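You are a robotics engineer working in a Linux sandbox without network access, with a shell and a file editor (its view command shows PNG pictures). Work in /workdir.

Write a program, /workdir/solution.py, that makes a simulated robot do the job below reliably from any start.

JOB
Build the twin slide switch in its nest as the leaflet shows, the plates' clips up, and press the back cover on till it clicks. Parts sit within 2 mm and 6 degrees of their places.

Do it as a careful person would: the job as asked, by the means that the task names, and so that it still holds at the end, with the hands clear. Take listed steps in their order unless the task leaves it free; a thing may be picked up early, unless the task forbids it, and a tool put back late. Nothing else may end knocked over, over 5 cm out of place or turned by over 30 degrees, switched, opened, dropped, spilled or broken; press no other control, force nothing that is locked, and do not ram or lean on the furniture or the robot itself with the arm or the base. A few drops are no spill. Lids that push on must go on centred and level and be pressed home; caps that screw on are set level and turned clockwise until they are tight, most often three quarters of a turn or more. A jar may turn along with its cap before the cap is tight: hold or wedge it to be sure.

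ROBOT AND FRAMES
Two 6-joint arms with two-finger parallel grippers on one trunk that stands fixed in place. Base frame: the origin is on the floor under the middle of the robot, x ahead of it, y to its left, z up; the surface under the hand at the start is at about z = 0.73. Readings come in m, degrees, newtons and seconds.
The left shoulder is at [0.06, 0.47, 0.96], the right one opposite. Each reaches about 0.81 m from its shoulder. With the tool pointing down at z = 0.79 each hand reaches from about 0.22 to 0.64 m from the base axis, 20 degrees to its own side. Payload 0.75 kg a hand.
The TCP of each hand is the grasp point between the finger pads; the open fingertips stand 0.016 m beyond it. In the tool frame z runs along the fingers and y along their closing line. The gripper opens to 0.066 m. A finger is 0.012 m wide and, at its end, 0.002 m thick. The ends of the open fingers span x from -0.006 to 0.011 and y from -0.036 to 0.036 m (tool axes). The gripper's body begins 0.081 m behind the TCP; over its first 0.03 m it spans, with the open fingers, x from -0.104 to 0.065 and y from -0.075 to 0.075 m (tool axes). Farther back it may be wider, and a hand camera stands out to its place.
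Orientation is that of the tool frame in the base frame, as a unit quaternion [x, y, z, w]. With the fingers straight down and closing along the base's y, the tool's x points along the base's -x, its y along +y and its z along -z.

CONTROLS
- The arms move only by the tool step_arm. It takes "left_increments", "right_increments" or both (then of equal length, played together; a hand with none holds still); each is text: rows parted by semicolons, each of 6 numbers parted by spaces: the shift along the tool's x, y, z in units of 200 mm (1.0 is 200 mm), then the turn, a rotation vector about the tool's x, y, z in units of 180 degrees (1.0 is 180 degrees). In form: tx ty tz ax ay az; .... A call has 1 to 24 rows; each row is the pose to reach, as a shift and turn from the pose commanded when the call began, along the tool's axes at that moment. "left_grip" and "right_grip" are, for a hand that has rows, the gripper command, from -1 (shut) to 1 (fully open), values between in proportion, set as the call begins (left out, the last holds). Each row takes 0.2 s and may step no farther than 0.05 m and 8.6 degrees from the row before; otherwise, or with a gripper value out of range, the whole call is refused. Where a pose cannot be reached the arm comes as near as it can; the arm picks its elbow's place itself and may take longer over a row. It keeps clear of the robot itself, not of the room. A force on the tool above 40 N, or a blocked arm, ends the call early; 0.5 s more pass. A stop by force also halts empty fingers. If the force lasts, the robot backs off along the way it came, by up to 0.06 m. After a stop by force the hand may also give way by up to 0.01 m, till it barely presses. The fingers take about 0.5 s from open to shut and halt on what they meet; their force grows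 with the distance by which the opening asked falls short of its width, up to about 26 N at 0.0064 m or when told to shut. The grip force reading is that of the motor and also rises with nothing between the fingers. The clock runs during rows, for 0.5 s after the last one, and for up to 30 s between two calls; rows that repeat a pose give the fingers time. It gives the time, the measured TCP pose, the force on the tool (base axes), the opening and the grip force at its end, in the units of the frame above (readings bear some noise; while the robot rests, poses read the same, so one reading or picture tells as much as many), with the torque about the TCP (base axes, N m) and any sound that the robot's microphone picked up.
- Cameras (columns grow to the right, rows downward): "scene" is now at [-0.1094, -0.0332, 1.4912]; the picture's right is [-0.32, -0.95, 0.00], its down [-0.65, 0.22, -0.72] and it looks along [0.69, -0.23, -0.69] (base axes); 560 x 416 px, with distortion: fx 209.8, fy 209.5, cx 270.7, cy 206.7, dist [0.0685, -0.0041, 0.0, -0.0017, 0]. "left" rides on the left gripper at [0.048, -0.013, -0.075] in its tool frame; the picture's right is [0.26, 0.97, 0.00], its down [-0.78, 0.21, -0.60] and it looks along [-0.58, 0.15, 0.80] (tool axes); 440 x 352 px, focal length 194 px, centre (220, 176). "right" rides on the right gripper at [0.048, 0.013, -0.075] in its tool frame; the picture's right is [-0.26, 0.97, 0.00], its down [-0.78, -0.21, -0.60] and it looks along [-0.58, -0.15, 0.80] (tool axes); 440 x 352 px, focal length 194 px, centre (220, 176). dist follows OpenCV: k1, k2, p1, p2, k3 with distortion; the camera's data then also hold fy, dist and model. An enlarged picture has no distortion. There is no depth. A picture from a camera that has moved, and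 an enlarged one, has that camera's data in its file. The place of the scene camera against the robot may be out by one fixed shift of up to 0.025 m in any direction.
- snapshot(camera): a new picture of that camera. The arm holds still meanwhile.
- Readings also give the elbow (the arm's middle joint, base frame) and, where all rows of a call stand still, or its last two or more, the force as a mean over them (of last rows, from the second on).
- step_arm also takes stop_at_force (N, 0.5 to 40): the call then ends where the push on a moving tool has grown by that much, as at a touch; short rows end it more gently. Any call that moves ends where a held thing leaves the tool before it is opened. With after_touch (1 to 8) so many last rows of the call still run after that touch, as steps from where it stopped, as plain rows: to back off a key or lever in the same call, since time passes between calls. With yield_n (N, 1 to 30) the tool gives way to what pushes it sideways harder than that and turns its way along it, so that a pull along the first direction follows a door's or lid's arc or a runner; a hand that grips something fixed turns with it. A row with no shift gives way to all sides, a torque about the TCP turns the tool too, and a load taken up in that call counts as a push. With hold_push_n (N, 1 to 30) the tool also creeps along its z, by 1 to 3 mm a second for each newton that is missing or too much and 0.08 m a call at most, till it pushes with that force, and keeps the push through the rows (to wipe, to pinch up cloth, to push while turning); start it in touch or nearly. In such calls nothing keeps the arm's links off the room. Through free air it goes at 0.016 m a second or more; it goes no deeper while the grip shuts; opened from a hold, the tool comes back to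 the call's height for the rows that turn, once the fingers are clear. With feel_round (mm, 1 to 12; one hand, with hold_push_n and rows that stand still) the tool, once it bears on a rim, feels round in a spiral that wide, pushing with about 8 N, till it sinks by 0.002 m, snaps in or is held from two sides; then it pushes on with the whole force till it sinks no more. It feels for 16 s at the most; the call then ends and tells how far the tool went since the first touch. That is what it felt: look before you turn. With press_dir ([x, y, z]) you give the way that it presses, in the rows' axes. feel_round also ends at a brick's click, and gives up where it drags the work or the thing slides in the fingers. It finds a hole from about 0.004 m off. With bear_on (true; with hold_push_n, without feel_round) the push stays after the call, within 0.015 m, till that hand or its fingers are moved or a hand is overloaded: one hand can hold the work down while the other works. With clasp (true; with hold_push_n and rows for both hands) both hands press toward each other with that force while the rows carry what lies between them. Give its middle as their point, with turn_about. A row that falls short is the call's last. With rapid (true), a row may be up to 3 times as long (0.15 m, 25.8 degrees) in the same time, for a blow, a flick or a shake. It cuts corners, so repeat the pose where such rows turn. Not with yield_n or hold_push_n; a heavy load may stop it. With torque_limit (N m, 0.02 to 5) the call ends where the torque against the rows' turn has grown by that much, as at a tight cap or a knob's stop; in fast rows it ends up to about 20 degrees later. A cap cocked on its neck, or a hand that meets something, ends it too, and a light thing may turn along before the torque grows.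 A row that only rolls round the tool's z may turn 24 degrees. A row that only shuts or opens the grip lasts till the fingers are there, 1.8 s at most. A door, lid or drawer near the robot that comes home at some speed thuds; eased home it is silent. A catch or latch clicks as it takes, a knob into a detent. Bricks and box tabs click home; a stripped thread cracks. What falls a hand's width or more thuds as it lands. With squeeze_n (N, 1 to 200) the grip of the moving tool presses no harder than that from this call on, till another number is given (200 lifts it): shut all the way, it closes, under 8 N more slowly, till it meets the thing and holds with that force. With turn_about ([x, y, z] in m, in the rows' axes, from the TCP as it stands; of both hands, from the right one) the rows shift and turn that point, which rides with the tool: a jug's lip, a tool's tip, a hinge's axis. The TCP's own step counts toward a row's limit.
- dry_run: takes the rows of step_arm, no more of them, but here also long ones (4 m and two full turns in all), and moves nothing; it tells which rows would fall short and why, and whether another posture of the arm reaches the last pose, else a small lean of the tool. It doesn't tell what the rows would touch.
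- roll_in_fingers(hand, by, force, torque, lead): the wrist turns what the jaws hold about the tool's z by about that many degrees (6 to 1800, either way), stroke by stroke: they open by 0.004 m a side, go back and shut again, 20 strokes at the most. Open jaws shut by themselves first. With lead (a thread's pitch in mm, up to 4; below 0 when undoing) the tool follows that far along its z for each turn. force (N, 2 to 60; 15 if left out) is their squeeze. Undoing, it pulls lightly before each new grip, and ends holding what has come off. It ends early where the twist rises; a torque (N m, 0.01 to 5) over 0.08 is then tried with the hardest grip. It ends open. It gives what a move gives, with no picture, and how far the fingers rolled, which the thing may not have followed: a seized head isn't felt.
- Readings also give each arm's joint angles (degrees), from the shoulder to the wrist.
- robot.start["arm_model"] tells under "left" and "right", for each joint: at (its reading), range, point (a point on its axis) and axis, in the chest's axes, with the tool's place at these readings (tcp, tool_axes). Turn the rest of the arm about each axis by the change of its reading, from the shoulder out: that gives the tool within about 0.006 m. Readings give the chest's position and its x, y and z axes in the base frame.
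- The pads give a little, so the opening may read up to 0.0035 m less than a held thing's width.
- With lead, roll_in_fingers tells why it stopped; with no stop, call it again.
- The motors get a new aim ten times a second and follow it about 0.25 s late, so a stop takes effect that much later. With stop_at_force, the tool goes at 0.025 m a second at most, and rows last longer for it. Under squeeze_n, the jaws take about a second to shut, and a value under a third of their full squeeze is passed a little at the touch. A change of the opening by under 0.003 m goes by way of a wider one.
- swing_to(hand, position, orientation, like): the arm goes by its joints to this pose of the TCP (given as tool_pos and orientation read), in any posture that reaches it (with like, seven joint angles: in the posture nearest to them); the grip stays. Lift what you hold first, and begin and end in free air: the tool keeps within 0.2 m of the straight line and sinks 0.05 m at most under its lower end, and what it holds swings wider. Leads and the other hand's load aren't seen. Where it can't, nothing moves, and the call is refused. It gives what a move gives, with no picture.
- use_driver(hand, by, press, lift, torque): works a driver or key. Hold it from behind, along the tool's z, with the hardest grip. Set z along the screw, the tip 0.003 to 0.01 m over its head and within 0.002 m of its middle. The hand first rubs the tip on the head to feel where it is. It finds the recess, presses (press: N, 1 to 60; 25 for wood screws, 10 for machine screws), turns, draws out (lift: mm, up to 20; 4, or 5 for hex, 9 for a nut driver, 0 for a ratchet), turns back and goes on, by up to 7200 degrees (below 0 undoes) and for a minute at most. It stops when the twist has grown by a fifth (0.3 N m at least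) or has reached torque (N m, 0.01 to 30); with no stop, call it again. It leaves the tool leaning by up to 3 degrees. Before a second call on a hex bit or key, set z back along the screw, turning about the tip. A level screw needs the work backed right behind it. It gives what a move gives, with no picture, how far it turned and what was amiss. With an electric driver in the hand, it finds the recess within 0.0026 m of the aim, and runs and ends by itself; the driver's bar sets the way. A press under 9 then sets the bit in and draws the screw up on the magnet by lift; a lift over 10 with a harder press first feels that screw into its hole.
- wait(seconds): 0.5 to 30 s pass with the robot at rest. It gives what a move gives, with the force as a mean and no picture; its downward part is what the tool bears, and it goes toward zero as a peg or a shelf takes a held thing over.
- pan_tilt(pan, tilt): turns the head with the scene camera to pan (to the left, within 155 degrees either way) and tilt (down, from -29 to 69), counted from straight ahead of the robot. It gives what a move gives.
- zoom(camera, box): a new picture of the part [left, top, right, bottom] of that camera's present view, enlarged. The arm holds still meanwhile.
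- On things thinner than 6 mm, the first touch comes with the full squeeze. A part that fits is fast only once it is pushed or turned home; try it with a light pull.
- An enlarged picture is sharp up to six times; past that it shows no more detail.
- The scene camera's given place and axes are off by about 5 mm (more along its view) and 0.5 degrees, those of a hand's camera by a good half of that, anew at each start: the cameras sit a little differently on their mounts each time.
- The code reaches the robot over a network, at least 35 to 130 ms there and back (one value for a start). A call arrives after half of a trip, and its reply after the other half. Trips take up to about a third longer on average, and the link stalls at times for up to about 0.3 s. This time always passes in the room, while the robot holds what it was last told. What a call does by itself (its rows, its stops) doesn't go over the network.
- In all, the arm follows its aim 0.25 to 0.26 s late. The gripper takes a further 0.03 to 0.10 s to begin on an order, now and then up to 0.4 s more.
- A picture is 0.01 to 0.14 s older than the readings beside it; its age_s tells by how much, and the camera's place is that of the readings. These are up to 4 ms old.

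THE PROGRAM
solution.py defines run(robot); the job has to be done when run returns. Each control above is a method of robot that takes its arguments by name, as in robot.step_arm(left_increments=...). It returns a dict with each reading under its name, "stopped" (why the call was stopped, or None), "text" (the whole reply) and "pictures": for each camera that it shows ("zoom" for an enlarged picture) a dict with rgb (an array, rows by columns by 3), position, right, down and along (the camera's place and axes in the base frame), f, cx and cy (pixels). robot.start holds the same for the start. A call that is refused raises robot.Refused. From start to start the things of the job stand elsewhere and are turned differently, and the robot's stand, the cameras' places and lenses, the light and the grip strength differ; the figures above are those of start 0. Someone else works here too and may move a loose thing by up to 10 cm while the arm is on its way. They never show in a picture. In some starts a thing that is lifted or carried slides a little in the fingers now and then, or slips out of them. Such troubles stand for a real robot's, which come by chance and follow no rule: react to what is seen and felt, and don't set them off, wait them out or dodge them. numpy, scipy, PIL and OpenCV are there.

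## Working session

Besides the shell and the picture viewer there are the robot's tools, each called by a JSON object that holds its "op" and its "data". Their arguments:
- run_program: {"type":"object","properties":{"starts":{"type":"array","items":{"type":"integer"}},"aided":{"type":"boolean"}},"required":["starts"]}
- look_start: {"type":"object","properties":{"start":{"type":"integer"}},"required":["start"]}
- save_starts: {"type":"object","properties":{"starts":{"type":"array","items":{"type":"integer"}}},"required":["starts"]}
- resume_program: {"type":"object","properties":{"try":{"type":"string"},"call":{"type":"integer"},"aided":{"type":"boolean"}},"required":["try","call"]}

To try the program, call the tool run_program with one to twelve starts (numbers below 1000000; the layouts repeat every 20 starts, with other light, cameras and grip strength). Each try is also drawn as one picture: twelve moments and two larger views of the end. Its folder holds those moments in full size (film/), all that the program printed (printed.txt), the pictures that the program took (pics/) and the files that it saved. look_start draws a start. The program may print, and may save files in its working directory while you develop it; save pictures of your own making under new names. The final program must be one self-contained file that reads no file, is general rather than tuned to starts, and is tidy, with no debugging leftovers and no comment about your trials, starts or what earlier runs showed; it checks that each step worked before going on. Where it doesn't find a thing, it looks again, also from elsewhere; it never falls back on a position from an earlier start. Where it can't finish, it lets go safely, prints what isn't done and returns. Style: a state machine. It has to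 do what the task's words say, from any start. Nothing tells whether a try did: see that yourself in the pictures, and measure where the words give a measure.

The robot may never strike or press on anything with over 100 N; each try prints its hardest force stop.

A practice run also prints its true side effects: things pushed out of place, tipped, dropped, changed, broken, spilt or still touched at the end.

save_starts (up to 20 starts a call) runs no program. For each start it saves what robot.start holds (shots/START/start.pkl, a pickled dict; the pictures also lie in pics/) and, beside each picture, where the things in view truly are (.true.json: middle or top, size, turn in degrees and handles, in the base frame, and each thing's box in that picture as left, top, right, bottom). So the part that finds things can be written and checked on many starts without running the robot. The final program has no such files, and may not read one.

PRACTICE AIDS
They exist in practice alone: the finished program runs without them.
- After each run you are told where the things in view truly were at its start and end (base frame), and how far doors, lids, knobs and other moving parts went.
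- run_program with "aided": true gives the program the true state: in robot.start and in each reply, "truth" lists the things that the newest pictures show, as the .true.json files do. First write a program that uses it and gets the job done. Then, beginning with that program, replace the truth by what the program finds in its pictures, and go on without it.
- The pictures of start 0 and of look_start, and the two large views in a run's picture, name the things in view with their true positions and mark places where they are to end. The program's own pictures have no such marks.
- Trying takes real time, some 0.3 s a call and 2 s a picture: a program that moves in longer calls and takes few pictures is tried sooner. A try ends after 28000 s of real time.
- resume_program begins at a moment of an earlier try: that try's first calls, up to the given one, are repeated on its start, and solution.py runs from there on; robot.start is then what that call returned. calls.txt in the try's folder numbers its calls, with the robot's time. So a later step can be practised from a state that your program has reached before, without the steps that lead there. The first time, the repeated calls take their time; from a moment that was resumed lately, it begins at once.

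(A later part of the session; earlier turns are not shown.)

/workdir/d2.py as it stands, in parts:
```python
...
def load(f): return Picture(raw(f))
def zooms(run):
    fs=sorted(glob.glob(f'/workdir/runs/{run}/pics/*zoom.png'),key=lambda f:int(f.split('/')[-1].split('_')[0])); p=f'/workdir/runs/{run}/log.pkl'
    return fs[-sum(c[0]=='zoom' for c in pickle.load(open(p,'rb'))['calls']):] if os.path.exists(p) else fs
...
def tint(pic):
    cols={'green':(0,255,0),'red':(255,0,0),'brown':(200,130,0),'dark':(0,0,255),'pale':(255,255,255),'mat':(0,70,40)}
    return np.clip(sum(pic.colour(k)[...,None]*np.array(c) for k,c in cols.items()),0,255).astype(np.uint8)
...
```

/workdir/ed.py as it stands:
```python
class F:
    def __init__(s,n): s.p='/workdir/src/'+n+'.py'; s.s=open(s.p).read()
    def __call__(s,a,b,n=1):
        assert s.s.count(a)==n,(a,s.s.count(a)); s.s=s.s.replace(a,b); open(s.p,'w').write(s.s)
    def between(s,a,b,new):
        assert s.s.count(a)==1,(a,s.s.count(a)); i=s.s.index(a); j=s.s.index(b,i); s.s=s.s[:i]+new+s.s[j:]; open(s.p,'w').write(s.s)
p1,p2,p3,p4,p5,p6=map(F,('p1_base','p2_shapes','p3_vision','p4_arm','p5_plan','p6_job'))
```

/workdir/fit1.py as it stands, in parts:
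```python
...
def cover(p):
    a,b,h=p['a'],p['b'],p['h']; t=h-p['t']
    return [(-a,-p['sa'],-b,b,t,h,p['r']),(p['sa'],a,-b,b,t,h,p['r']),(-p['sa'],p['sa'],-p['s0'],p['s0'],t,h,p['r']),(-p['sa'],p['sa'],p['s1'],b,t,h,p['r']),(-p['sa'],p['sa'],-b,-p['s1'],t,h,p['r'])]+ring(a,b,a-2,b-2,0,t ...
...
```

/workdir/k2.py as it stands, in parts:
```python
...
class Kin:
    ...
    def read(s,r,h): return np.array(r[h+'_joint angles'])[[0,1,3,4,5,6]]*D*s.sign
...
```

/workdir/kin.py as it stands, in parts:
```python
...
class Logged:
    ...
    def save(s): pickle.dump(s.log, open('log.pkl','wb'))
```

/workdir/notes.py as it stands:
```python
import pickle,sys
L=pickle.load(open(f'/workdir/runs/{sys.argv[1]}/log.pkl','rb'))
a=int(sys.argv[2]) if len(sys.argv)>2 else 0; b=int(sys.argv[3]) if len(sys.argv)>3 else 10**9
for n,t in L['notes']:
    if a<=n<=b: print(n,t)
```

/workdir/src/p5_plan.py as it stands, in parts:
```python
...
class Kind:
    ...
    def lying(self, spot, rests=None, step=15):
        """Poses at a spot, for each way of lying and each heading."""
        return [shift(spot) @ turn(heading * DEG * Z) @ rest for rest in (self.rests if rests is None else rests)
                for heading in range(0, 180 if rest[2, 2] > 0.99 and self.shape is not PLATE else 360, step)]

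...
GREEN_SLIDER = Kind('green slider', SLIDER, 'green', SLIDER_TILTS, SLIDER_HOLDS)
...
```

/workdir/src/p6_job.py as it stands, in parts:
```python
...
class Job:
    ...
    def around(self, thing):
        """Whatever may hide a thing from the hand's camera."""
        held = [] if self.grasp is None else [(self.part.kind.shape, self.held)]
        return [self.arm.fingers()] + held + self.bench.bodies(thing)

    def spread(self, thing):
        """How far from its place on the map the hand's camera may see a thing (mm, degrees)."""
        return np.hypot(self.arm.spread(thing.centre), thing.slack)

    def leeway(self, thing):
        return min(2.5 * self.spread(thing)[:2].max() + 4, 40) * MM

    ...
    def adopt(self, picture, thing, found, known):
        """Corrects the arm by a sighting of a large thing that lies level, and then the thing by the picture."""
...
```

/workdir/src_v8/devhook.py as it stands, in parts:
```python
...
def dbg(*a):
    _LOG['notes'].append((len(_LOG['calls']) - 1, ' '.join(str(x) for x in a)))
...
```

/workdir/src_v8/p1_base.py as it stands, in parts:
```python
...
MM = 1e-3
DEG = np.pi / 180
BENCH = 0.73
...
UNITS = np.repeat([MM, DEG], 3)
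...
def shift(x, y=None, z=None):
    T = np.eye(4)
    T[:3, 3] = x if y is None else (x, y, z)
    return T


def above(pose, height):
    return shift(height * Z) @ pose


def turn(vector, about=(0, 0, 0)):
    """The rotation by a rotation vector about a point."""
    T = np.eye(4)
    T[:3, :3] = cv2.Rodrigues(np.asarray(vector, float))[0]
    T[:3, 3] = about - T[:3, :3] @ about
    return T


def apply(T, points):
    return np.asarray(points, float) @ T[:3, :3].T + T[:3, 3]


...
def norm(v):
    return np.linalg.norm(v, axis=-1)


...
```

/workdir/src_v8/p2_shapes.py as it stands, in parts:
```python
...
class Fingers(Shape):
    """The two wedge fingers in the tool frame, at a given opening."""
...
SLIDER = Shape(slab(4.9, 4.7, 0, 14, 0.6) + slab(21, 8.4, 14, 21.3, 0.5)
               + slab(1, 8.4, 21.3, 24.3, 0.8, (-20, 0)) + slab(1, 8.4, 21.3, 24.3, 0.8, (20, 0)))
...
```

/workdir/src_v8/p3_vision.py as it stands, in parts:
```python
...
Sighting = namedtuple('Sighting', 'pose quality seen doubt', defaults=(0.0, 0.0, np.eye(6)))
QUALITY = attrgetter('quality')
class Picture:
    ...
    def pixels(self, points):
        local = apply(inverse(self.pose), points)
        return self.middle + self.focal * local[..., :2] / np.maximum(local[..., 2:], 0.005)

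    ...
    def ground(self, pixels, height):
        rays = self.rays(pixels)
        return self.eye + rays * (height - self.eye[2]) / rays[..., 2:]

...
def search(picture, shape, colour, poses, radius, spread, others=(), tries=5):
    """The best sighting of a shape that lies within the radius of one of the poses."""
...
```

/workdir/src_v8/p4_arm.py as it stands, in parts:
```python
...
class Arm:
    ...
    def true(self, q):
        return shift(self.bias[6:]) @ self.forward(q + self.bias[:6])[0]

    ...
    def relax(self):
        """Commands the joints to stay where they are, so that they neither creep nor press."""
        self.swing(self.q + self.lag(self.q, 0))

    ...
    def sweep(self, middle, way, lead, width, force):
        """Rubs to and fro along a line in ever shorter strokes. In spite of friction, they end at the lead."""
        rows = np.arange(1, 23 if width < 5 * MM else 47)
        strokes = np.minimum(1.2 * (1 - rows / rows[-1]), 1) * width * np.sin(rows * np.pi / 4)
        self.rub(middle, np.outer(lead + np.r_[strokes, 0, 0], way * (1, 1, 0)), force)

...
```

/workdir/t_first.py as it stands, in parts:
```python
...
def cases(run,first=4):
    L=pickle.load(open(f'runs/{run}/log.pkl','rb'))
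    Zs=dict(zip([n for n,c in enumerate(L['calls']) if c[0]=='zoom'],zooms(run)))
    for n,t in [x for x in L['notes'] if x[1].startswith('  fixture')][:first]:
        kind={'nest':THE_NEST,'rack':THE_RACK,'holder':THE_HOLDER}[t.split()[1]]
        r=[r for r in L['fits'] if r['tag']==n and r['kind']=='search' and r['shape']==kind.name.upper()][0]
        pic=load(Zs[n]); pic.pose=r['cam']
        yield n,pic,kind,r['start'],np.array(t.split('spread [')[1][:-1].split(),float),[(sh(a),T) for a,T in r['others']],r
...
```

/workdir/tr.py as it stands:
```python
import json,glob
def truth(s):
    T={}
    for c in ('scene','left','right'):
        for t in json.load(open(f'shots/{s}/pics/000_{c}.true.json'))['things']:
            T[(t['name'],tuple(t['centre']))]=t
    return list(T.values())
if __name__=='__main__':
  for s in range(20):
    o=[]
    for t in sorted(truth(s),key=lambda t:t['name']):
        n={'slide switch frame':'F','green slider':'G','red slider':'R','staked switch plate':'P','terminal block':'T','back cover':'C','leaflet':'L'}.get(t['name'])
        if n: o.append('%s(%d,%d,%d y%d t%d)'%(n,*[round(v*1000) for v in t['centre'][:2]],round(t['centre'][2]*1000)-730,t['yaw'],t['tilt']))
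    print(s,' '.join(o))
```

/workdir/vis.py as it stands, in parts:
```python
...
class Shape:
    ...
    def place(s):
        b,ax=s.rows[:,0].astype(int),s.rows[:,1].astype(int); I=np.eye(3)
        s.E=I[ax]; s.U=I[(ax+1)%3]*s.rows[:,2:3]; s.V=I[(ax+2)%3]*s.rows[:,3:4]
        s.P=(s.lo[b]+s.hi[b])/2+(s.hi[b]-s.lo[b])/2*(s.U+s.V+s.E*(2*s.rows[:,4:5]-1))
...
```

```bash
cd /workdir && python3 - <<'E'
from ed import *
p6.between("        poses = [above(known, rise * spread[2] * MM) @ turn(twist","        near = search(","""        far = seek(picture, kind.shape, kind.colour, known, self.leeway(fixture), spread, self.around(fixture))
""")
p6("        if found.quality < 0.25 or not self.adopt(","        if found.quality < (0.45 if spread[:2].max() > 10 else 0.25) or not self.adopt(")
s=open('src/p3_vision.py').read().rstrip('\n')+'''


def seek(picture, shape, colour, pose, radius, spread, others):
    """Finds a large thing that lies near the camera, and whose looks therefore change with its place.
    The search begins at poses all over the spread, and is repeated from where it has led."""
    best = Sighting(pose)
    for sideways in (spread[:2].max() * MM, 0):
        steps = np.unique(list(product((-1, 0, 1), repeat=4)) * np.array([sideways, sideways, spread[2] * MM, spread[5] * DEG]), axis=0)
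        poses = [shift(step[:3]) @ pose @ turn(step[3] * Z) for step in sorted(steps, key=norm)]
        best = max(best, search(picture, shape, colour, poses, max(radius - sideways, radius / 2), 2.5 * spread, others), key=QUALITY)
        pose = shift(picture.ground(picture.pixels(best.pose[:3, 3]), pose[2, 3]) - pose[:3, 3]) @ pose
    return best
'''
open('src/p3_vision.py','w').write(s)
E
python3 notes.py 035_start60118 128 220 | cut -c1-230 | grep -v -E "bias|learn|swing end|sink miss|near " | sed -n 1,70p
```

```text
129   found nes[508  72 739] rac[511 -53 737] hol[515 305 738] fra[508  72 756] red[525  70 748] swi[536 -54 746] swi[489 -53 746] bac[ 584 -224  743] ter[ 434 -133  739] ter[430   0 739] gre[571 223 738]
129 SCOUT t=244
129 CHOOSE t=244
129   part green slider pick cost 19.1 left lean 45 (on part 45) width 42 open 54 q [-13.  47.  93. -75.  38. 127.]
129 APPROACH t=244
133   located q 0.51 [570.6 220.2 738.5] yaw -167 tilt 90 options 0.43/0.50 0.51/0.51 0.31/0.38
133   pick cost 19.3 left lean 45 (on part 45) width 42 open 54 q [-14.  46.  95. -79.  35. 128.]
133 GRIP t=260
136   low look q 0.63 [ 0.53 -1.6   0.58  0.06 -0.05  0.15]
138   lower_to miss [-1.29 -0.09  1.12 -0.11 -0.15 -0.24] q [-14.  46.  95. -79.  35. 128.] travel [ 0.25  3.41 -1.8  -0.96  0.69  0.81]
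140   gap 41.2 of 42.0
140 LIFT t=270
143   in hand q 0.79 moved [-1.16 -0.1  -0.33 -0.28  0.45 -0.15] gap 41.2
143 CARRY t=274
145 SET_DOWN t=282
147   in hand q 0.81 moved [ 0.35  0.   -0.66 -0.13  0.08 -0.02] gap 41.2
149   lower_to miss [-0.95  1.31  0.02 -0.02  0.01 -0.19] q [-50.  41. 103. -86.  30. -60.] travel [ 0.25  3.43 -2.    0.64  0.77 -1.  ]
151   FELT bench at -1.6
154 CHOOSE t=291
154   part green slider pick cost 0.1 left lean 5 (on part 5) width 17 open 29 q [-64.  49.  71.   6.  58. 115.]
154 APPROACH t=291
159   located q 0.33 [327.9  -0.2 738.4] yaw 180 tilt 90 options 0.19/0.26 0.33/0.33 0.26/0.33
162     candidate terminal block [ 432. -131.  739.] q 0.71 seen 0.48
162     candidate green slider [329.  -1. 738.] q 0.54 seen 1.00
162   review ter[ 432 -131  739] | dropped ter[ 434 -133  739]
162 SURVEY t=312
172   found nes[508  72 739] rac[511 -53 737] hol[515 305 738] fra[508  72 756] red[525  70 748] swi[536 -54 746] swi[489 -53 746] bac[ 584 -224  743] ter[ 434 -133  739] ter[430   0 739]
172 SCOUT t=324
176     candidate back cover [648. 152. 743.] q 0.15 seen 0.94
176     candidate back cover [616.  20. 743.] q 0.14 seen 1.00
176     candidate terminal block [425.   1. 739.] q 0.85 seen 0.61
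176     candidate switch plate [617. 166. 737.] q 0.33 seen 1.00
176     candidate switch plate [607.   7. 737.] q 0.26 seen 1.00
176     candidate switch plate [669. -77. 737.] q 0.27 seen 0.81
176     candidate switch plate [610.  60. 737.] q 0.24 seen 1.00
176     candidate switch plate [613.  99. 737.] q 0.26 seen 1.00
176     candidate switch plate [608.  34. 737.] q 0.25 seen 1.00
176     candidate switch plate [622. 245. 737.] q 0.21 seen 0.09
176     candidate switch plate [711. 152. 737.] q 0.01 seen 1.00
176     candidate switch plate [617. 166. 737.] q 0.33 seen 1.00
176     candidate switch plate [607.   7. 737.] q 0.26 seen 1.00
176     candidate switch plate [669. -77. 737.] q 0.27 seen 0.81
176     candidate switch plate [610.  60. 737.] q 0.24 seen 1.00
176     candidate switch plate [613.  99. 737.] q 0.26 seen 1.00
176     candidate switch plate [608.  34. 737.] q 0.25 seen 1.00
176     candidate switch plate [622. 245. 737.] q 0.21 seen 0.09
176     candidate switch plate [711. 152. 737.] q 0.01 seen 1.00
176   review ter[425   1 739] | dropped ter[430   0 739]
179     candidate terminal block [482. 274. 738.] q 0.60 seen 0.47
179     candidate terminal block [482. 274. 738.] q 0.60 seen 0.47
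179     candidate green slider [311.   8. 742.] q 0.39 seen 0.74
179     candidate switch plate [501.  21. 732.] q 0.47 seen 0.31
179     candidate switch plate [504.  30. 753.] q 0.41 seen 0.21
179     candidate switch plate [475. 266. 749.] q 0.21 seen 0.45
179     candidate switch plate [501.  21. 732.] q 0.47 seen 0.31
179     candidate switch plate [504.  30. 753.] q 0.41 seen 0.21
179     candidate switch plate [475. 266. 749.] q 0.21 seen 0.45
179   review | dropped
185     candidate back cover [ 575. -219.  743.] q 0.69 seen 0.88
185     candidate back cover [509. -57. 749.] q 0.17 seen 1.00
185     candidate back cover [515. -55. 757.] q 0.24 seen 0.94
185     candidate terminal block [ 430. -128.  739.] q 0.82 seen 1.00
185     candidate terminal block [ 649. -294.  738.] q 0.25 seen 1.00
185     candidate terminal block [ 650. -294.  738.] q 0.25 seen 1.00
185     candidate switch plate [536. -53. 746.] q 0.82 seen 0.99
185     candidate switch plate [488. -52. 746.] q 0.86 seen 1.00
185   review bac[ 575 -219  743] ter[ 430 -128  739] swi[536 -53 746] swi[488 -52 746] | dropped bac[ 584 -224  743] ter[ 434 -133  739] swi[536 -54 746] swi[489 -53 746]
188     candidate back cover [480. -55. 749.] q 0.24 seen 0.92
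188     candidate terminal block [ 431. -130.  739.] q 0.84 seen 1.00
188     candidate green slider [326.   4. 738.] q 0.28 seen 0.15
```

```bash
cd /workdir && python3 notes.py 035_start60118 95 129 | cut -c1-200 | grep -v -E "bias|learn|swing end|sink miss|near |candidate" | tail -14; RAW=1 python3 multi.py 035_60118@133 035_60118@136 035_60118@159 035_60118@162; cp /tmp/m.png /tmp/m1.png; python3 multi.py 035_60118@133 035_60118@136 035_60118@159 035_60118@162; python3 - <<'E'
from d2 import *
run='035_start60118'; L=pickle.load(open(f'runs/{run}/log.pkl','rb'))
Zs=dict(zip([n for n,c in enumerate(L['calls']) if c[0]=='zoom'],zooms(run)))
t=np.hstack([cv2.resize(tint(load(Zs[n])),(420,336)) for n in(133,136,159,162)])
Image.fromarray(np.vstack([np.array(Image.open('/tmp/m1.png')),np.array(Image.open('/tmp/m.png')),t])).save('/tmp/m.png')
E
```

```text
103 APPROACH t=196
107   located q 0.80 [531.3 152.5 738.8] yaw -177 tilt 90 options 0.78/0.85 0.80/0.80 0.21/0.28
107   pick cost 12.9 left lean 45 (on part 45) width 42 open 54 q [-21.  50.  87. -66.  45. 118.]
107 GRIP t=209
110   low look q 0.15 [-4.25  7.48  0.11 -0.02 -0.01 -0.2 ]
111 APPROACH t=217
114   located q 0.29 [519.7 112.7 742.3] yaw -2 tilt 0 options -0.19/0.08 0.09/0.29 -0.15/0.12
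117   review bac[ 566 -569  743] ter[431   2 739] | dropped bac[ 584 -224  743] ter[430   0 739]
117 SURVEY t=226
129   found nes[508  72 739] rac[511 -53 737] hol[515 305 738] fra[508  72 756] red[525  70 748] swi[536 -54 746] swi[489 -53 746] bac[ 584 -224  743] ter[ 434 -133  739] ter[430   0 739] gre[571 223 
129 SCOUT t=244
129 CHOOSE t=244
129   part green slider pick cost 19.1 left lean 45 (on part 45) width 42 open 54 q [-13.  47.  93. -75.  38. 127.]
129 APPROACH t=244
```

View /tmp/m.png

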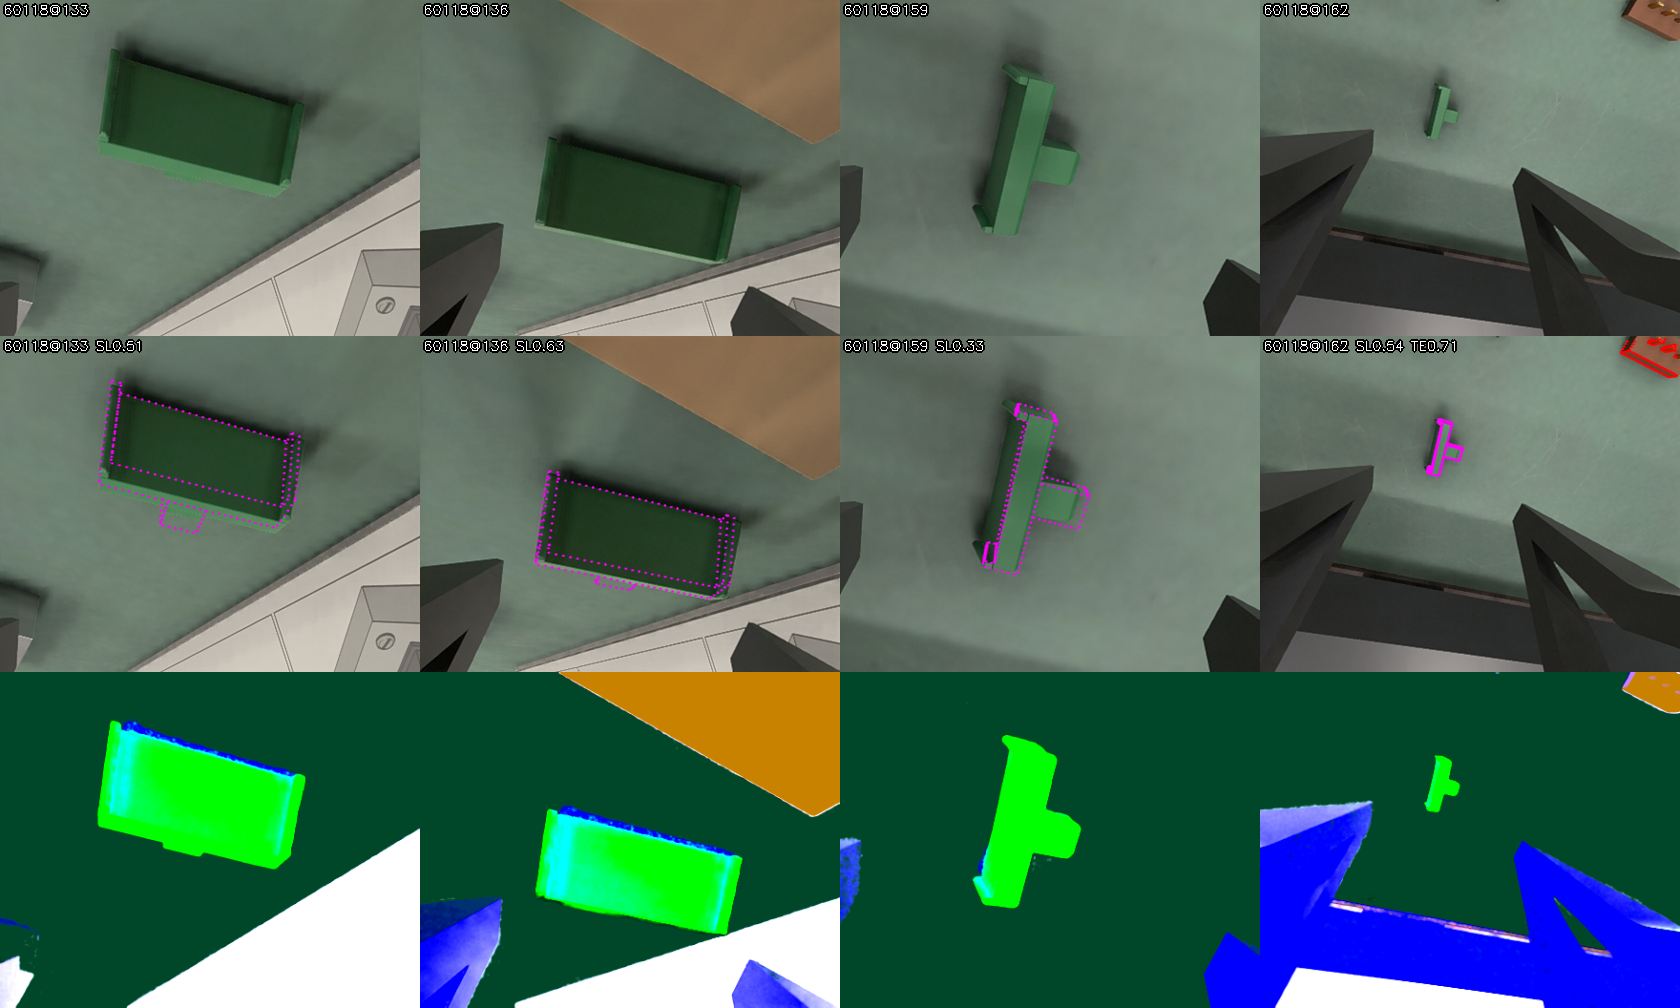

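```bash
cd /workdir && python3 - <<'E'
import pickle,numpy as np,glob
L=pickle.load(open('runs/035_start60118/log.pkl','rb')); last=None
for n,c in enumerate(L['calls']):
    for x in c[2].get('truth',[]):
        if 'green' in x['name']:
            v=(x['centre'],x['yaw'],x['tilt'],x.get('foot_top_z'))
            if v!=last: print(n,c[0],v); last=v
# all resting tilts seen for loose parts in all logs
import collections
T=collections.defaultdict(collections.Counter)
for f in sorted(glob.glob('runs/0[23]*/log.pkl')):
    L=pickle.load(open(f,'rb')); seen=set()
    for n,c in enumerate(L['calls']):
        for x in c[2].get('truth',[]):
            k=[w for w in('frame','slider','switch plate','terminal','cover') if w in x['name']]
            if k and x.get('foot_top_z',[1])[0]<0.7312 and c[0]=='zoom': seen.add((k[0],x['tilt']))
    for k,t in seen: T[k][t]+=1
for k in T: print(k,sorted(T[k].items()))
E
```

```text
0 start ([0.51, 0.151, 0.738], -176.0, 90, [0.73, 0.747])
108 step_arm ([0.55, 0.218, 0.737], -166.0, 74, [0.726, 0.749])
140 step_arm ([0.548, 0.218, 0.738], -166.0, 75, [0.726, 0.749])
141 step_arm ([0.547, 0.218, 0.793], -167.0, 75, [0.781, 0.804])
142 wait ([0.548, 0.219, 0.793], -166.0, 75, [0.782, 0.805])
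144 step_arm ([0.374, 0.044, 0.827], -29.0, 34, [0.804, 0.85])
145 step_arm ([0.31, -0.002, 0.775], 1.0, 14, [0.761, 0.789])
146 wait ([0.31, -0.002, 0.775], 1.0, 14, [0.761, 0.79])
148 swing_to ([0.31, -0.004, 0.775], 1.0, 16, [0.76, 0.79])
149 swing_to ([0.31, -0.002, 0.748], 1.0, 15, [0.733, 0.762])
150 swing_to ([0.31, -0.002, 0.744], 0.0, 14, [0.73, 0.759])
151 swing_to ([0.31, -0.002, 0.743], 0.0, 14, [0.729, 0.757])
153 step_arm ([0.31, 0.0, 0.737], 0.0, 74, [0.726, 0.749])
slider [(0, 96), (6, 1), (8, 1), (10, 1), (40, 23), (74, 3), (77, 4), (80, 1), (90, 13), (180, 2)]
frame [(0, 96), (17, 1), (180, 1)]
terminal [(0, 96)]
cover [(0, 96)]
switch plate [(0, 70), (14, 1)]
```

```bash
cd /workdir && python3 - <<'E'
from ed import *
p5("SLIDER_TILTS = ((0, 0), (0, 40), (90, 0), (180, 0))","SLIDER_TILTS = ((0, 0), (0, 40), (75, 0), (90, 0), (180, 0))")
E
cat > a_.py <<'E'
from d2 import *
def sh(n): return Fingers(n[1]) if isinstance(n,tuple) else globals()[n]
for run,tags in (('035_start60118',(107,133,159,162)),):
    L=pickle.load(open(f'runs/{run}/log.pkl','rb')); Zs=dict(zip([n for n,c in enumerate(L['calls']) if c[0]=='zoom'],zooms(run)))
    for n in tags:
        r=max((r for r in L['fits'] if r['tag']==n and r['shape']=='SLIDER'),key=lambda r:r['q']); pic=load(Zs[n]); pic.pose=r['cam']
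        k=GREEN_SLIDER; c=apply(r['pose'],SLIDER.centre); out=[]
        for rest in k.rests:
            f=search(pic,SLIDER,'green',k.lying(np.r_[c[:2],BENCH],[rest]),12*MM,(20,20,2.5,4,4,10),[(sh(a),T) for a,T in r['others']],4)
            out.append('%.2f(%.0f)'%(f.quality,np.arccos(min(1,f.pose[2,2]))/DEG))
        print(n,out)
E
python3 a_.py; python3 drift.py $(ls runs | grep -E '^035_') | cut -c1-420; for r in 53405 54506 50101; do python3 notes.py 035_start$r | grep -E "SEATED|lips" | cut -c1-100; done
```

```text
107 ['0.39(3)', '0.23(41)', '0.61(75)', '0.85(89)', '0.42(179)']
133 ['0.43(1)', '0.11(41)', '0.88(74)', '0.50(90)', '0.42(177)']
159 ['0.27(0)', '0.33(39)', '0.84(73)', '0.35(88)', '0.30(179)']
162 ['0.32(0)', '0.38(40)', '0.85(75)', '0.56(89)', '0.44(180)']
start50101 |gresl(-1.3)| |gresl(-1.1)| Pf=3 Pf=2 F=-1 F=0 Pf=-1 w1.2 c0.4 c0.4 c0.8 c0.1 F=-1 |swipl(0.3)| Pn=0 Pn=1 w-0.9 Pn=0 c-0.6 c0.6 Pn=-1 c0.4 F=0 |swipl(0.5)| F=-1 |terbl(-0.5)| |terbl(0.1)| F=0 Pf=0 Pn=0 F=1 Pf=1 Pf=0 F=0 PRESS |bacco(0.2)| F=-1 Pf=-1 Pn=-1
start51202 |gresl(1.0)| Pf=-1 Pf=-2 Pf=-1 w-0.2 Pf=0 c0.1 |swipl(-0.1)| Pn=-2 Pn=1 Pf=1 w-0.2 Pn=0 c0.2 |swipl(-0.1)| |terbl(-0.5)| F=1 Pn=1 Pn=0 F=0 |terbl(0.9)| Pn=-1 PRESS |bacco(-0.3)| Pf=0 Pn=0 Pf=1
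start52303 |gresl(-1.3)| Pf=-1 Pf=0 Pf=2 w-1.0 Pf=0 c-0.2 |swipl(0.3)| Pn=-1 Pn=0 Pf=1 Pn=1 w0.0 F=-1 Pn=0 Pf=0 c-0.3 |swipl(-0.3)| F=0 |terbl(0.7)| F=-1 |terbl(-0.6)| F=0 F=-1 F=0 PRESS |bacco(0.2)| Pn=1 Pf=1 F=1 F=0
start53405 |gresl(0.7)| F=0 F=1 w-2.1 F=0 F=1 w-0.6 F=0 w-0.3 c0.5 c-0.6 c-1.4 c-1.4 F=1 c-0.1 Pf=-1 |swipl(1.2)| Pf=0 F=0 w0.3 c0.5 c0.4 F=1 c0.4 |swipl(0.4)| Pn=0 F=0 Pn=2 Pf=-1 Pn=3 w-0.9 Pn=2 c-1.9 c-1.5 F=-1 Pn=1 c0.8 F=0 Pn=-1 c-0.4 Pn=0 |swipl(-0.4)| |terbl(0.1)| F=-1 o1 |terbl(-0.6)| F=0 Pn=1 F=-1 Pn=0 F=0 F=-1 Pf=-2 PRESS |bacco(-0.6)|
start54506 |gresl(0.6)| Pf=0 F=0 Pf=-1 w0.9 F=-1 c0.4 c0.1 F=0 |swipl(0.7)| Pn=0 Pn=-1 Pn=0 Pf=0 w0.2 c0.9 c0.6 c-0.3 Pn=1 Pf=-1 |swipl(-0.9)| Pf=0 Pn=2 w0.6 Pn=0 c0.4 c0.0 |swipl(-0.2)| F=-1 Pf=-1 |terbl(0.8)| |terbl(-0.3)| F=0 Pf=0 Pn=1 PRESS |bacco(0.7)| Pn=0 F=-1 Pf=-1 Pf=0
start55607 |gresl(1.8)| w1.7 w0.5 w0.2 c0.1 Pf=1 |swipl(-0.7)| Pn=2 F=1 Pf=2 w-0.9 F=0 Pn=1 c-0.5 c1.0 Pn=-1 Pf=1 c-0.6 Pn=1 c-0.7 c0.0 Pn=0 F=-1 Pf=0 |swipl(-0.6)| |terbl(0.1)| F=0 Pn=1 |terbl(0.9)| Pf=1 PRESS |bacco(-0.5)| F=-1 Pn=0 Pf=0 F=0 F=-1
start56710 |gresl(-0.7)| Pf=-3 F=-1 Pf=-4 F=0 Pf=1 w0.7 Pf=-1 c1.0 c-0.4 Pf=1 c0.4 Pf=0 c0.5 c-0.5 Pf=1 c0.4 Pf=0 |swipl(0.3)| Pf=-1 w-1.8 Pf=0 F=1 Pn=2 w0.0 F=0 Pf=1 Pn=1 w-0.4 Pf=0 c-0.2 F=-1 Pf=-1 Pn=-1 |swipl(0.5)| |terbl(0.5)| Pn=0 |terbl(-0.8)| F=0 Pf=0 F=1 Pn=1 F=0 PRESS |bacco(-0.2)| Pn=0 F=-1 Pf=-1
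start57812 |gresl(-1.2)| Pf=2 Pf=3 Pf=4 F=-1 Pf=2 w-0.4 Pf=1 c-1.4 c0.1 Pf=-1 |swipl(0.5)| Pn=1 F=0 Pn=2 Pf=0 F=-1 Pf=-1 Pn=1 w-0.1 Pn=0 c-0.3 |swipl(-0.2)| F=0 Pf=0 Pf=1 Pn=1 |terbl(-0.1)| |terbl(-0.1)| Pf=0 Pn=0 Pf=1 Pn=1 Pf=0 Pn=0 PRESS |bacco(-0.1)| Pf=1 Pn=1
start58914 |gresl(0.5)| Pf=-1 Pf=1 Pf=2 w-1.4 w-1.2 Pf=1 c-0.8 c-0.8 c0.2 Pf=0 |swipl(-0.2)| Pn=0 Pn=1 Pn=2 Pn=3 w0.6 Pn=-1 c0.5 c-0.2 Pn=0 |swipl(-0.0)| |terbl(-0.1)| F=-1 F=0 |terbl(-0.0)| F=-1 F=0 F=-1 PRESS |bacco(-1.0)| F=0 F=-1
start59017 |gresl(0.8)| F=-1 Pf=-2 F=1 Pf=-1 w0.2 F=0 c0.8 c0.5 c0.4 Pf=0 |swipl(0.1)| Pn=-2 F=-1 Pn=-3 Pn=-4 F=1 Pn=0 Pf=1 w-0.2 c-0.3 c0.2 F=0 Pn=-1 Pf=0 |swipl(0.3)| Pf=1 |terbl(0.2)| F=1 Pn=0 |terbl(0.1)| F=0 Pn=-1 Pf=0 F=-1 F=0 F=-1 PRESS |bacco(-0.7)| F=0 F=-1
start60118 |
start61219 |
93   SEATED frame q 0.58 [ 0.18  0.28  0.06  0.05 -0.   -0.23]
151   SEATED red slider q 0.84 [ 0.11  0.3   0.05  0.02 -0.   -0.  ]
186   SEATED green slider q 0.75 [ 0.69 -0.19  0.03  0.02  0.   -0.28]
233   SEATED switch plate q 0.78 [ 1.24 -1.09  0.06  0.    0.   -0.58]
233     lips [1.19 1.23]
256   SEATED switch plate q 0.80 [ 0.37 -0.01  0.02  0.01  0.   -0.19]
256     lips [1.15 1.21]
299   SEATED switch plate q 0.86 [-0.42 -0.03  0.01  0.   -0.   -0.54]
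299     lips [0.58 0.61]
332   SEATED terminal block q 0.75 [ 0.08  0.39  0.01  0.02  0.01 -0.11]
365   SEATED terminal block q 0.68 [-0.55  0.12 -0.    0.01 -0.   -0.65]
437   SEATED back cover q 0.84 [-0.57 -0.29 -0.49  0.04  0.03 -0.13]
144   SEATED frame q 0.56 [-0.62 -0.43  0.04 -0.07  0.01  0.03]
178   SEATED red slider q 0.84 [ 0.2  -0.69  1.43 -0.47 -1.7   0.02]
211   SEATED green slider q 0.78 [ 0.55  0.55  0.06 -0.02 -0.01 -0.19]
277   SEATED switch plate q 0.82 [ 0.67 -0.73  0.04 -0.01  0.01 -0.14]
277     lips [1.13 0.99]
346   SEATED switch plate q 0.72 [-0.92 -0.02 -0.03  0.01  0.01 -0.07]
346     lips [0.66 0.34]
365   SEATED switch plate q 0.71 [-0.24 -0.18  0.06  0.    0.   -0.71]
365     lips [0.57 0.4 ]
395   SEATED terminal block q 0.69 [ 0.77  0.71  0.03  0.01 -0.    0.03]
457   SEATED terminal block q 0.68 [-0.28  0.28  0.07  0.   -0.03  0.41]
521   SEATED back cover q 0.88 [ 0.7   0.65  0.02  0.03 -0.01  0.28]
72   SEATED frame q 0.53 [-0.18  0.53  0.12  0.   -0.   -0.15]
189   SEATED red slider q 0.74 [-0.38 -0.76  3.77  4.51  1.04  0.08]
222   SEATED red slider q 0.92 [-1.91 -3.15  1.21 -1.76  3.54 -0.06]
274   SEATED red slider q 0.73 [ 2.82 -0.38 -0.   -0.    0.02  0.5 ]
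308   SEATED green slider q 0.80 [-1.34  2.4   0.02 -0.02  0.03 -0.16]
342   SEATED green slider q 0.74 [-1.13 -0.09  0.04  0.   -0.   -0.14]
383   SEATED switch plate q 0.81 [ 0.34  0.22 -0.02 -0.01 -0.01 -0.1 ]
383     lips [0.98 0.85]
452   SEATED switch plate q 0.83 [ 0.53  0.36 -0.02  0.01  0.01 -0.08]
452     lips [0.52 0.22]
484   SEATED terminal block q 0.67 [-0.53 -0.58  0.04  0.01 -0.02  0.14]
545   SEATED terminal block q 0.74 [ 0.13  0.51 -0.02 -0.03 -0.02 -0.22]
610   SEATED back cover q 0.91 [ 0.23  0.66 -0.   -0.1   0.01  0.27]
```

```bash
cd /workdir && cat > pr.py <<'E'
import pickle,numpy as np,sys
for r in sys.argv[1:]:
    L=pickle.load(open(f'/workdir/runs/{r}/log.pkl','rb'))
    P=[n for n,t in L['notes'] if t.startswith('  PRESS')]
    if not P: continue
    side='left' if 'left_increments' in L['calls'][P[0]][1] else 'right'
    p0=np.array(L['calls'][P[0]-1][2][side+'_tool_pos']); out=[]
    for n in range(P[0]-4,min(P[-1]+6,len(L['calls']))):
        c=L['calls'][n][2]; t=[x for x in c.get('truth',[]) if 'frame' in x['name']]
        if not t or side+'_tool_pos' not in c: continue
        y0=round((t[0]['centre'][1]*1e3+80)/50)*50-80; d=(np.array(c[side+'_tool_pos'])-p0)*1e3
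        out.append('%s(%.1f,%.1f,%.0f|%d,%d)'%('P' if n in P else '',*d,round(t[0]['centre'][0]*1e3-490),round(t[0]['centre'][1]*1e3-y0)))
        if d[2]>20 and n>P[-1]: break
    print(r[9:],side[0],' '.join(out))
E
python3 pr.py $(ls runs | grep -E '^03[45]_')
```

```text
40108 l (-1.4,1.5,2|0,-1) (-2.0,1.3,0|0,-1) (-0.6,0.3,0|0,-1) (0.0,0.0,0|1,-1) P(0.0,0.1,-0|1,-1) P(0.1,0.1,-0|1,-1) P(0.1,0.2,-0|1,-1) (-0.2,0.2,0|1,-1) (0.7,0.3,45|1,-1)
41216 r (-1.4,-0.8,1|0,-1) (-0.6,-0.4,1|0,-1) (-0.1,-0.1,0|0,0) (0.0,0.0,0|0,0) P(-0.1,-0.1,0|0,0) P(0.0,-0.1,-0|0,0) P(0.0,-0.2,-0|0,0) (0.0,-0.1,0|0,0) (0.9,0.3,42|0,0)
42309 l (-1.2,1.1,3|0,1) (-0.7,1.0,1|0,1) (-0.5,0.8,1|0,1) (0.0,0.0,0|0,0) P(0.1,0.0,-0|0,0) P(0.0,0.1,-0|0,0) P(0.0,0.2,-0|0,0) (-0.1,0.9,1|0,0) (1.4,-0.4,46|0,0)
43413 l (-1.4,1.3,2|0,0) (-0.6,0.6,1|0,0) (-0.6,0.5,0|0,0) (0.0,0.0,0|1,0) P(0.0,0.0,0|1,0) P(0.1,-0.1,-0|1,0) P(0.0,-0.1,-0|1,0) (0.1,0.2,0|1,0) (0.0,0.5,48|1,0)
44511 l (-1.3,0.6,3|-1,0) (-1.0,0.6,1|-1,0) (-1.1,0.5,0|0,0) (0.0,0.0,0|1,-1) P(-0.1,0.1,0|1,-1) P(0.0,0.1,-0|1,-1) P(0.1,0.1,-0|1,-1) (-0.3,0.1,0|1,-1) (1.3,-0.5,47|1,-1)
45604 r (-1.6,-1.5,3|0,0) (-0.8,-1.1,1|1,0) (-0.9,-1.0,0|1,0) (0.0,0.0,0|1,0) P(0.3,0.2,-0|1,0) P(0.3,0.2,-0|1,0) P(0.4,0.1,-0|1,0) (0.3,0.4,-0|1,0) (2.2,1.4,48|1,0)
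46715 l (-2.3,2.1,1|0,-1) (-1.2,1.0,1|0,-1) (-1.2,1.1,-0|0,-1) (0.0,0.0,0|0,-1) P(0.1,0.2,-1|1,-1) P(0.0,0.4,-0|1,-1) P(0.0,0.5,-0|0,-1) (-0.1,0.0,-0|0,-1) (0.5,0.5,45|1,-1)
47800 l (-2.6,2.1,1|0,0) (-1.3,1.4,0|0,0) (-1.3,1.4,0|0,0) (0.0,0.0,0|1,0) P(0.0,0.1,-0|1,0) P(0.0,0.2,-0|1,0) P(0.0,0.3,-0|1,0) (0.0,0.0,-0|1,0) (-0.1,0.2,44|1,0)
50101 l (-1.7,0.9,4|0,0) (-1.0,0.5,1|0,0) (-0.9,0.4,1|0,0) (0.0,0.0,0|0,-1) P(0.1,0.1,-0|1,-1) P(0.1,0.2,-0|1,-1) P(0.2,0.3,-0|1,-1) (-0.2,0.2,0|1,-1) (-0.2,0.8,44|1,-1)
51202 l (-1.5,1.8,1|0,0) (-0.4,0.6,1|1,0) (-0.3,0.3,0|1,0) (0.0,0.0,0|1,0) P(0.0,-0.3,-1|1,0) P(-0.1,-0.2,-1|0,0) P(-0.2,-0.1,-1|0,0) (-0.3,0.5,0|0,0) (-0.9,0.0,44|0,0)
52303 r (-1.3,-1.0,2|-1,0) (-0.9,-0.5,1|0,0) (-0.5,-0.5,0|0,0) (0.0,0.0,0|0,0) P(0.3,-0.1,-0|1,1) P(0.2,-0.2,-0|0,0) P(0.2,-0.3,-0|0,0) (0.1,0.0,0|0,0) (-1.0,-0.1,44|1,0)
53405 l (-1.8,2.2,1|1,-1) (-1.2,1.5,1|1,-1) (-0.9,1.2,0|1,-1) (0.0,0.0,0|1,-1) P(-0.1,-0.1,-0|1,-1) P(0.0,-0.1,-0|1,-1) P(-0.1,-0.1,-0|1,-1) (-0.1,0.0,0|1,-1) (0.4,-0.9,47|1,-1)
54506 l (-0.9,1.1,2|0,0) (-0.9,1.2,1|0,0) (-0.7,0.7,1|0,0) (0.0,0.0,0|0,0) P(0.0,0.1,-0|0,-1) P(0.1,0.1,-0|0,-1) P(0.1,0.2,-0|0,-1) (-0.1,-0.1,0|0,-1) (1.1,-0.6,46|0,-1)
55607 l (-1.8,1.6,2|0,0) (-0.9,0.6,1|0,0) (-1.0,0.8,0|0,0) (0.0,0.0,0|1,-1) P(0.0,0.0,-0|1,-1) P(0.1,-0.1,-0|1,-1) P(0.1,-0.1,-1|1,0) (0.7,-0.3,2|1,-1) (0.3,0.1,46|1,-1)
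56710 l (-1.7,1.8,1|0,0) (-0.8,1.0,1|0,0) (-0.8,0.9,0|0,-1) (0.0,0.0,0|1,-1) P(-0.1,0.1,-0|1,-1) P(0.0,0.1,-0|1,-1) P(0.1,0.3,-0|0,-1) (-0.2,0.0,0|0,-1) (-0.7,0.5,44|0,-1)
57812 r (-1.0,-1.7,4|0,0) (-0.5,-0.6,1|0,0) (-0.3,-0.5,1|0,0) (0.0,0.0,0|1,0) P(-0.1,-0.1,-0|1,0) P(0.1,-0.1,-0|1,0) P(0.0,-0.3,-0|1,0) (-0.3,0.0,0|1,0) (0.0,0.1,45|1,0)
58914 l (-1.3,1.3,2|1,-1) (-0.5,0.3,1|1,-1) (0.0,-0.1,0|1,-1) (0.0,0.0,0|1,-1) P(-0.1,0.2,-0|1,-1) P(-0.1,0.4,-0|1,-1) P(-0.2,0.5,-0|0,-1) (-0.2,0.2,-0|0,0) (2.2,-0.9,45|0,-1)
59017 l (-2.2,2.1,1|0,-1) (-1.6,1.1,0|0,-1) (-0.7,0.8,0|0,-1) (0.0,0.0,0|0,-1) P(0.1,-0.1,-0|1,-1) P(-0.1,0.1,-0|0,-1) P(0.0,0.1,-1|0,0) (0.1,0.1,0|1,-1) (1.0,-1.7,46|1,-1)
```

```bash
cd /workdir && python3 - <<'E'
from ed import *
p6("""            if was_home and force > 8:
                break
        arm.relax()
""","""            if was_home and force > 8:
                break
        # The touch has dragged the switch aside; fading strokes from corner to corner leave it amid its pocket.
        arm.sweep(arm.true(q), cover.pose[:3, 0] + cover.pose[:3, 1], 0, 3.2 * MM, 3)
        dbg('  PRESS stirred')  #DBG
        arm.relax()
""")
E
cat > t_first3.py <<'E'
from t_first import *
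part=int(sys.argv[1]); rng=np.random.default_rng(part)
runs=sorted(r for r in os.listdir('runs') if r[:3] in('032','034','035'))[part::2]
big=[];small=[]
for run in runs:
    for i,(n,pic,kind,known,spread,others,r) in enumerate(cases(run,99)):
        if i>=4 and rng.random()>0.12: continue
        lee=min(2.5*spread[:2].max()+4,40)*MM
        t=time.time(); f=seek(pic,kind.shape,kind.colour,known,lee,spread,others); t=time.time()-t
        d=norm(f.pose[:3,3]-r['pose'][:3,3])/MM; small.append(t)
        if d>1 or f.quality<r['q']-0.05: print(run,n,kind.name,'spread %.1f'%spread[0],'q %.2f -> %.2f'%(r['q'],f.quality),'d %.1f'%d)
        if r['q']<0.65 or spread[0]<12: continue
        for k in range(2):
            a=rng.uniform(0,7); d=np.r_[np.array([np.cos(a),np.sin(a)])*rng.uniform(10,40),rng.normal()*spread[2],rng.normal(size=3)*spread[3:]*1.3]*UNITS
            p=shift(d[:3])@turn(d[3:],r['pose'][:3,3])@r['pose']
            f=seek(pic,kind.shape,kind.colour,p,lee,spread,others)
            big.append((norm(f.pose[:3,3]-r['pose'][:3,3])<3*MM,f.quality))
v=np.array(big); print(len(v),'ok',v[:,0].mean().round(2),'q ok min',np.sort(v[v[:,0]==1,1])[:3],'q bad',np.sort(v[v[:,0]==0,1])[::-1][:8],'n',len(small),'time',np.mean(small))
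E
export OMP_NUM_THREADS=1 OPENBLAS_NUM_THREADS=1; (python3 t_first3.py 0 > /tmp/a.txt &  python3 t_first3.py 1 > /tmp/b.txt; wait); cat /tmp/a.txt /tmp/b.txt
```

```text
032_start21201 178 rack spread 2.2 q 0.58 -> 0.53 d 2.5
035_start50101 23 nest spread 18.8 q 0.40 -> 0.93 d 8.8
035_start50101 32 nest spread 17.8 q 0.41 -> 0.97 d 9.8
035_start50101 35 rack spread 6.3 q 0.44 -> 0.78 d 5.0
52 ok 0.98 q ok min [0.68 0.69 0.72] q bad [0.58] n 98 time 0.914546149117606
032_start24513 22 nest spread 18.9 q 0.67 -> 0.95 d 1.9
032_start26719 24 nest spread 18.9 q 0.53 -> 0.94 d 4.0
035_start61219 24 nest spread 19.0 q 0.34 -> 0.95 d 7.5
035_start61219 33 nest spread 18.0 q 0.47 -> 0.93 d 14.7
50 ok 0.92 q ok min [0.78 0.78 0.8 ] q bad [0.62 0.58 0.52 0.43] n 94 time 0.8974618734197414
```

```bash
cd /workdir && cat > t_first4.py <<'E'
from t_first import *
def make(plan):
  def seek(picture, shape, colour, pose, radius, spread, others):
    best = Sighting(pose)
    for share, own in plan:
        sideways = share * spread[:2].max() * MM
        start = best.pose if own else shift(picture.ground(picture.pixels(best.pose[:3, 3]), pose[2, 3]) - pose[:3, 3]) @ pose
        steps = np.unique(list(product((-1, 0, 1), repeat=4)) * np.array([sideways, sideways, spread[2] * MM, spread[5] * DEG]), axis=0)
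        poses = [shift(step[:3]) @ start @ turn(step[3] * Z) for step in sorted(steps, key=norm)]
        best = max(best, search(picture, shape, colour, poses, max(radius - sideways, radius / 2), 2.5 * spread, others), key=QUALITY)
        if best.quality>0.8: break
    return best
  return seek
M={'a':make(((1,0),(0,0))),'b':make(((1,0),(0,0),(0,1))),'c':make(((1,0),(0,1),(0,0),(0,1))),'d':make(((1,0),(0,1),(0,1))),'e':make(((1,0),(0.4,0),(0.4,1)))}
part=int(sys.argv[1]); rng=np.random.default_rng(part+5)
runs=sorted(r for r in os.listdir('runs') if r[:3] in('032','034','035'))[part::2]
big={k:[] for k in M}
for run in runs:
    for i,(n,pic,kind,known,spread,others,r) in enumerate(cases(run,4)):
        if r['q']<0.7 or spread[0]<12: continue
        for k in range(4):
            a=rng.uniform(0,7); d=np.r_[np.array([np.cos(a),np.sin(a)])*rng.uniform(10,40),rng.normal()*spread[2]*1.2,rng.normal(size=3)*spread[3:]*1.5]*UNITS
            p=shift(d[:3])@turn(d[3:],r['pose'][:3,3])@r['pose']
            for name,m in M.items():
                if name!='a' and big['a'][-1][1]>0.8: big[name].append(big['a'][-1]); continue
                f=m(pic,kind.shape,kind.colour,p,40*MM,spread,others)
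                big[name].append((norm(f.pose[:3,3]-r['pose'][:3,3])<3*MM,f.quality))
            if not big['a'][-1][0]: print((d/UNITS).round(),[int(v[-1][0]) for v in big.values()])
for k,v in big.items():
    v=np.array(v); print(k,len(v),'ok',v[:,0].mean().round(2),'q ok min',np.sort(v[v[:,0]==1,1])[:3],'q bad',np.sort(v[v[:,0]==0,1])[::-1][:8])
E
export OMP_NUM_THREADS=1 OPENBLAS_NUM_THREADS=1; (python3 t_first4.py 0 > /tmp/a.txt &  python3 t_first4.py 1 > /tmp/b.txt; wait); cat /tmp/a.txt /tmp/b.txt
```

```text
[-27.  15.  23.   3.  -3.   4.] [0, 1, 1, 1, 1]
[17.  2. 19. -1. -2. 15.] [0, 1, 1, 1, 1]
[35. 16. 11. -1.  3. 11.] [0, 1, 1, 1, 1]
[-12. -14. -27.  -4.   6.   6.] [0, 1, 1, 1, 0]
[  6.  -8. -22.  -5.   2.   1.] [0, 1, 1, 1, 1]
[ 24. -19. -19.   1.   3.   5.] [0, 1, 1, 1, 1]
[ 11.  -7. -32.   3.   1.   0.] [0, 0, 0, 0, 0]
[ 28.   2. -17.   1.  -2.  -3.] [0, 1, 1, 1, 1]
a 100 ok 0.92 q ok min [0.72 0.72 0.72] q bad [0.52 0.51 0.5  0.39 0.37 0.36 0.32 0.26]
b 100 ok 0.99 q ok min [0.72 0.72 0.72] q bad [0.26]
c 100 ok 0.99 q ok min [0.72 0.72 0.72] q bad [0.26]
d 100 ok 0.99 q ok min [0.72 0.72 0.72] q bad [0.24]
e 100 ok 0.98 q ok min [0.72 0.72 0.72] q bad [0.51 0.26]
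[-16. -12. -25.  -0.   3.   7.] [0, 1, 1, 1, 1]
[ 35. -19. -15.  -1.   3.  -2.] [0, 1, 1, 0, 0]
[ 11.  37. -30.  -2.  -2.  -8.] [0, 0, 0, 0, 0]
[ -2. -26. -26.  -4.   2.   1.] [0, 0, 0, 0, 0]
[ 25.  14. -23.  -3.   2.  -2.] [0, 1, 1, 0, 0]
[ -1.  39. -29.   0.   2.   3.] [0, 0, 1, 0, 0]
[-5. 34. -9. -4.  0. -9.] [0, 1, 1, 1, 1]
a 96 ok 0.93 q ok min [0.64 0.78 0.78] q bad [0.44 0.41 0.39 0.23 0.23 0.23 0.21]
b 96 ok 0.97 q ok min [0.64 0.71 0.78] q bad [0.24 0.23 0.23]
c 96 ok 0.98 q ok min [0.71 0.78 0.78] q bad [0.6  0.34]
d 96 ok 0.95 q ok min [0.78 0.78 0.78] q bad [0.34 0.29 0.23 0.22 0.16]
e 96 ok 0.95 q ok min [0.78 0.78 0.78] q bad [0.29 0.25 0.25 0.24 0.2 ]
```

```bash
cd /workdir && python3 - <<'E'
s=open('src/p3_vision.py').read()
s=s[:s.index('def seek(')]+'''def seek(picture, shape, colour, pose, radius, spread, others):
    """Finds a large thing that lies near the camera, and whose looks therefore change with its place.
    The search begins at poses all over the spread and, unless that settles it, again where it has led."""
    def around(start, sideways):
        steps = list(product((-1, 0, 1), repeat=4)) * np.array([sideways, sideways, spread[2] * MM, spread[5] * DEG])
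        poses = [shift(step[:3]) @ start @ turn(step[3] * Z) for step in sorted(np.unique(steps, axis=0), key=norm)]
        return search(picture, shape, colour, poses, max(radius - sideways, radius / 2), 2.5 * spread, others)

    best = around(pose, spread[:2].max() * MM)
    if best.quality < 0.8:
        spot = picture.ground(picture.pixels(best.pose[:3, 3]), pose[2, 3])
        best = max(best, around(shift(spot - pose[:3, 3]) @ pose, 0), key=QUALITY)
        best = max(best, around(best.pose, 0), key=QUALITY)
    return best
'''
open('src/p3_vision.py','w').write(s)
E
export OMP_NUM_THREADS=1 OPENBLAS_NUM_THREADS=1; (python3 t_first3.py 0 > /tmp/a.txt &  python3 t_first3.py 1 > /tmp/b.txt; wait); cat /tmp/a.txt /tmp/b.txt; ./build.sh dev
```

```text
032_start21201 178 rack spread 2.2 q 0.58 -> 0.53 d 2.5
035_start50101 23 nest spread 18.8 q 0.40 -> 0.93 d 8.8
035_start50101 32 nest spread 17.8 q 0.41 -> 0.97 d 9.8
035_start50101 35 rack spread 6.3 q 0.44 -> 0.79 d 5.0
52 ok 1.0 q ok min [0.68 0.69 0.72] q bad [] n 98 time 0.8396164811387354
032_start24513 22 nest spread 18.9 q 0.67 -> 0.95 d 1.9
032_start26719 24 nest spread 18.9 q 0.53 -> 0.94 d 4.0
032_start26719 27 holder spread 8.5 q 0.73 -> 0.78 d 1.3
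035_start61219 24 nest spread 19.0 q 0.34 -> 0.95 d 7.5
035_start61219 33 nest spread 18.0 q 0.47 -> 0.93 d 14.7
50 ok 1.0 q ok min [0.78 0.78 0.8 ] q bad [] n 94 time 0.7508947900001038
  1861  12701 101436 solution.py
```

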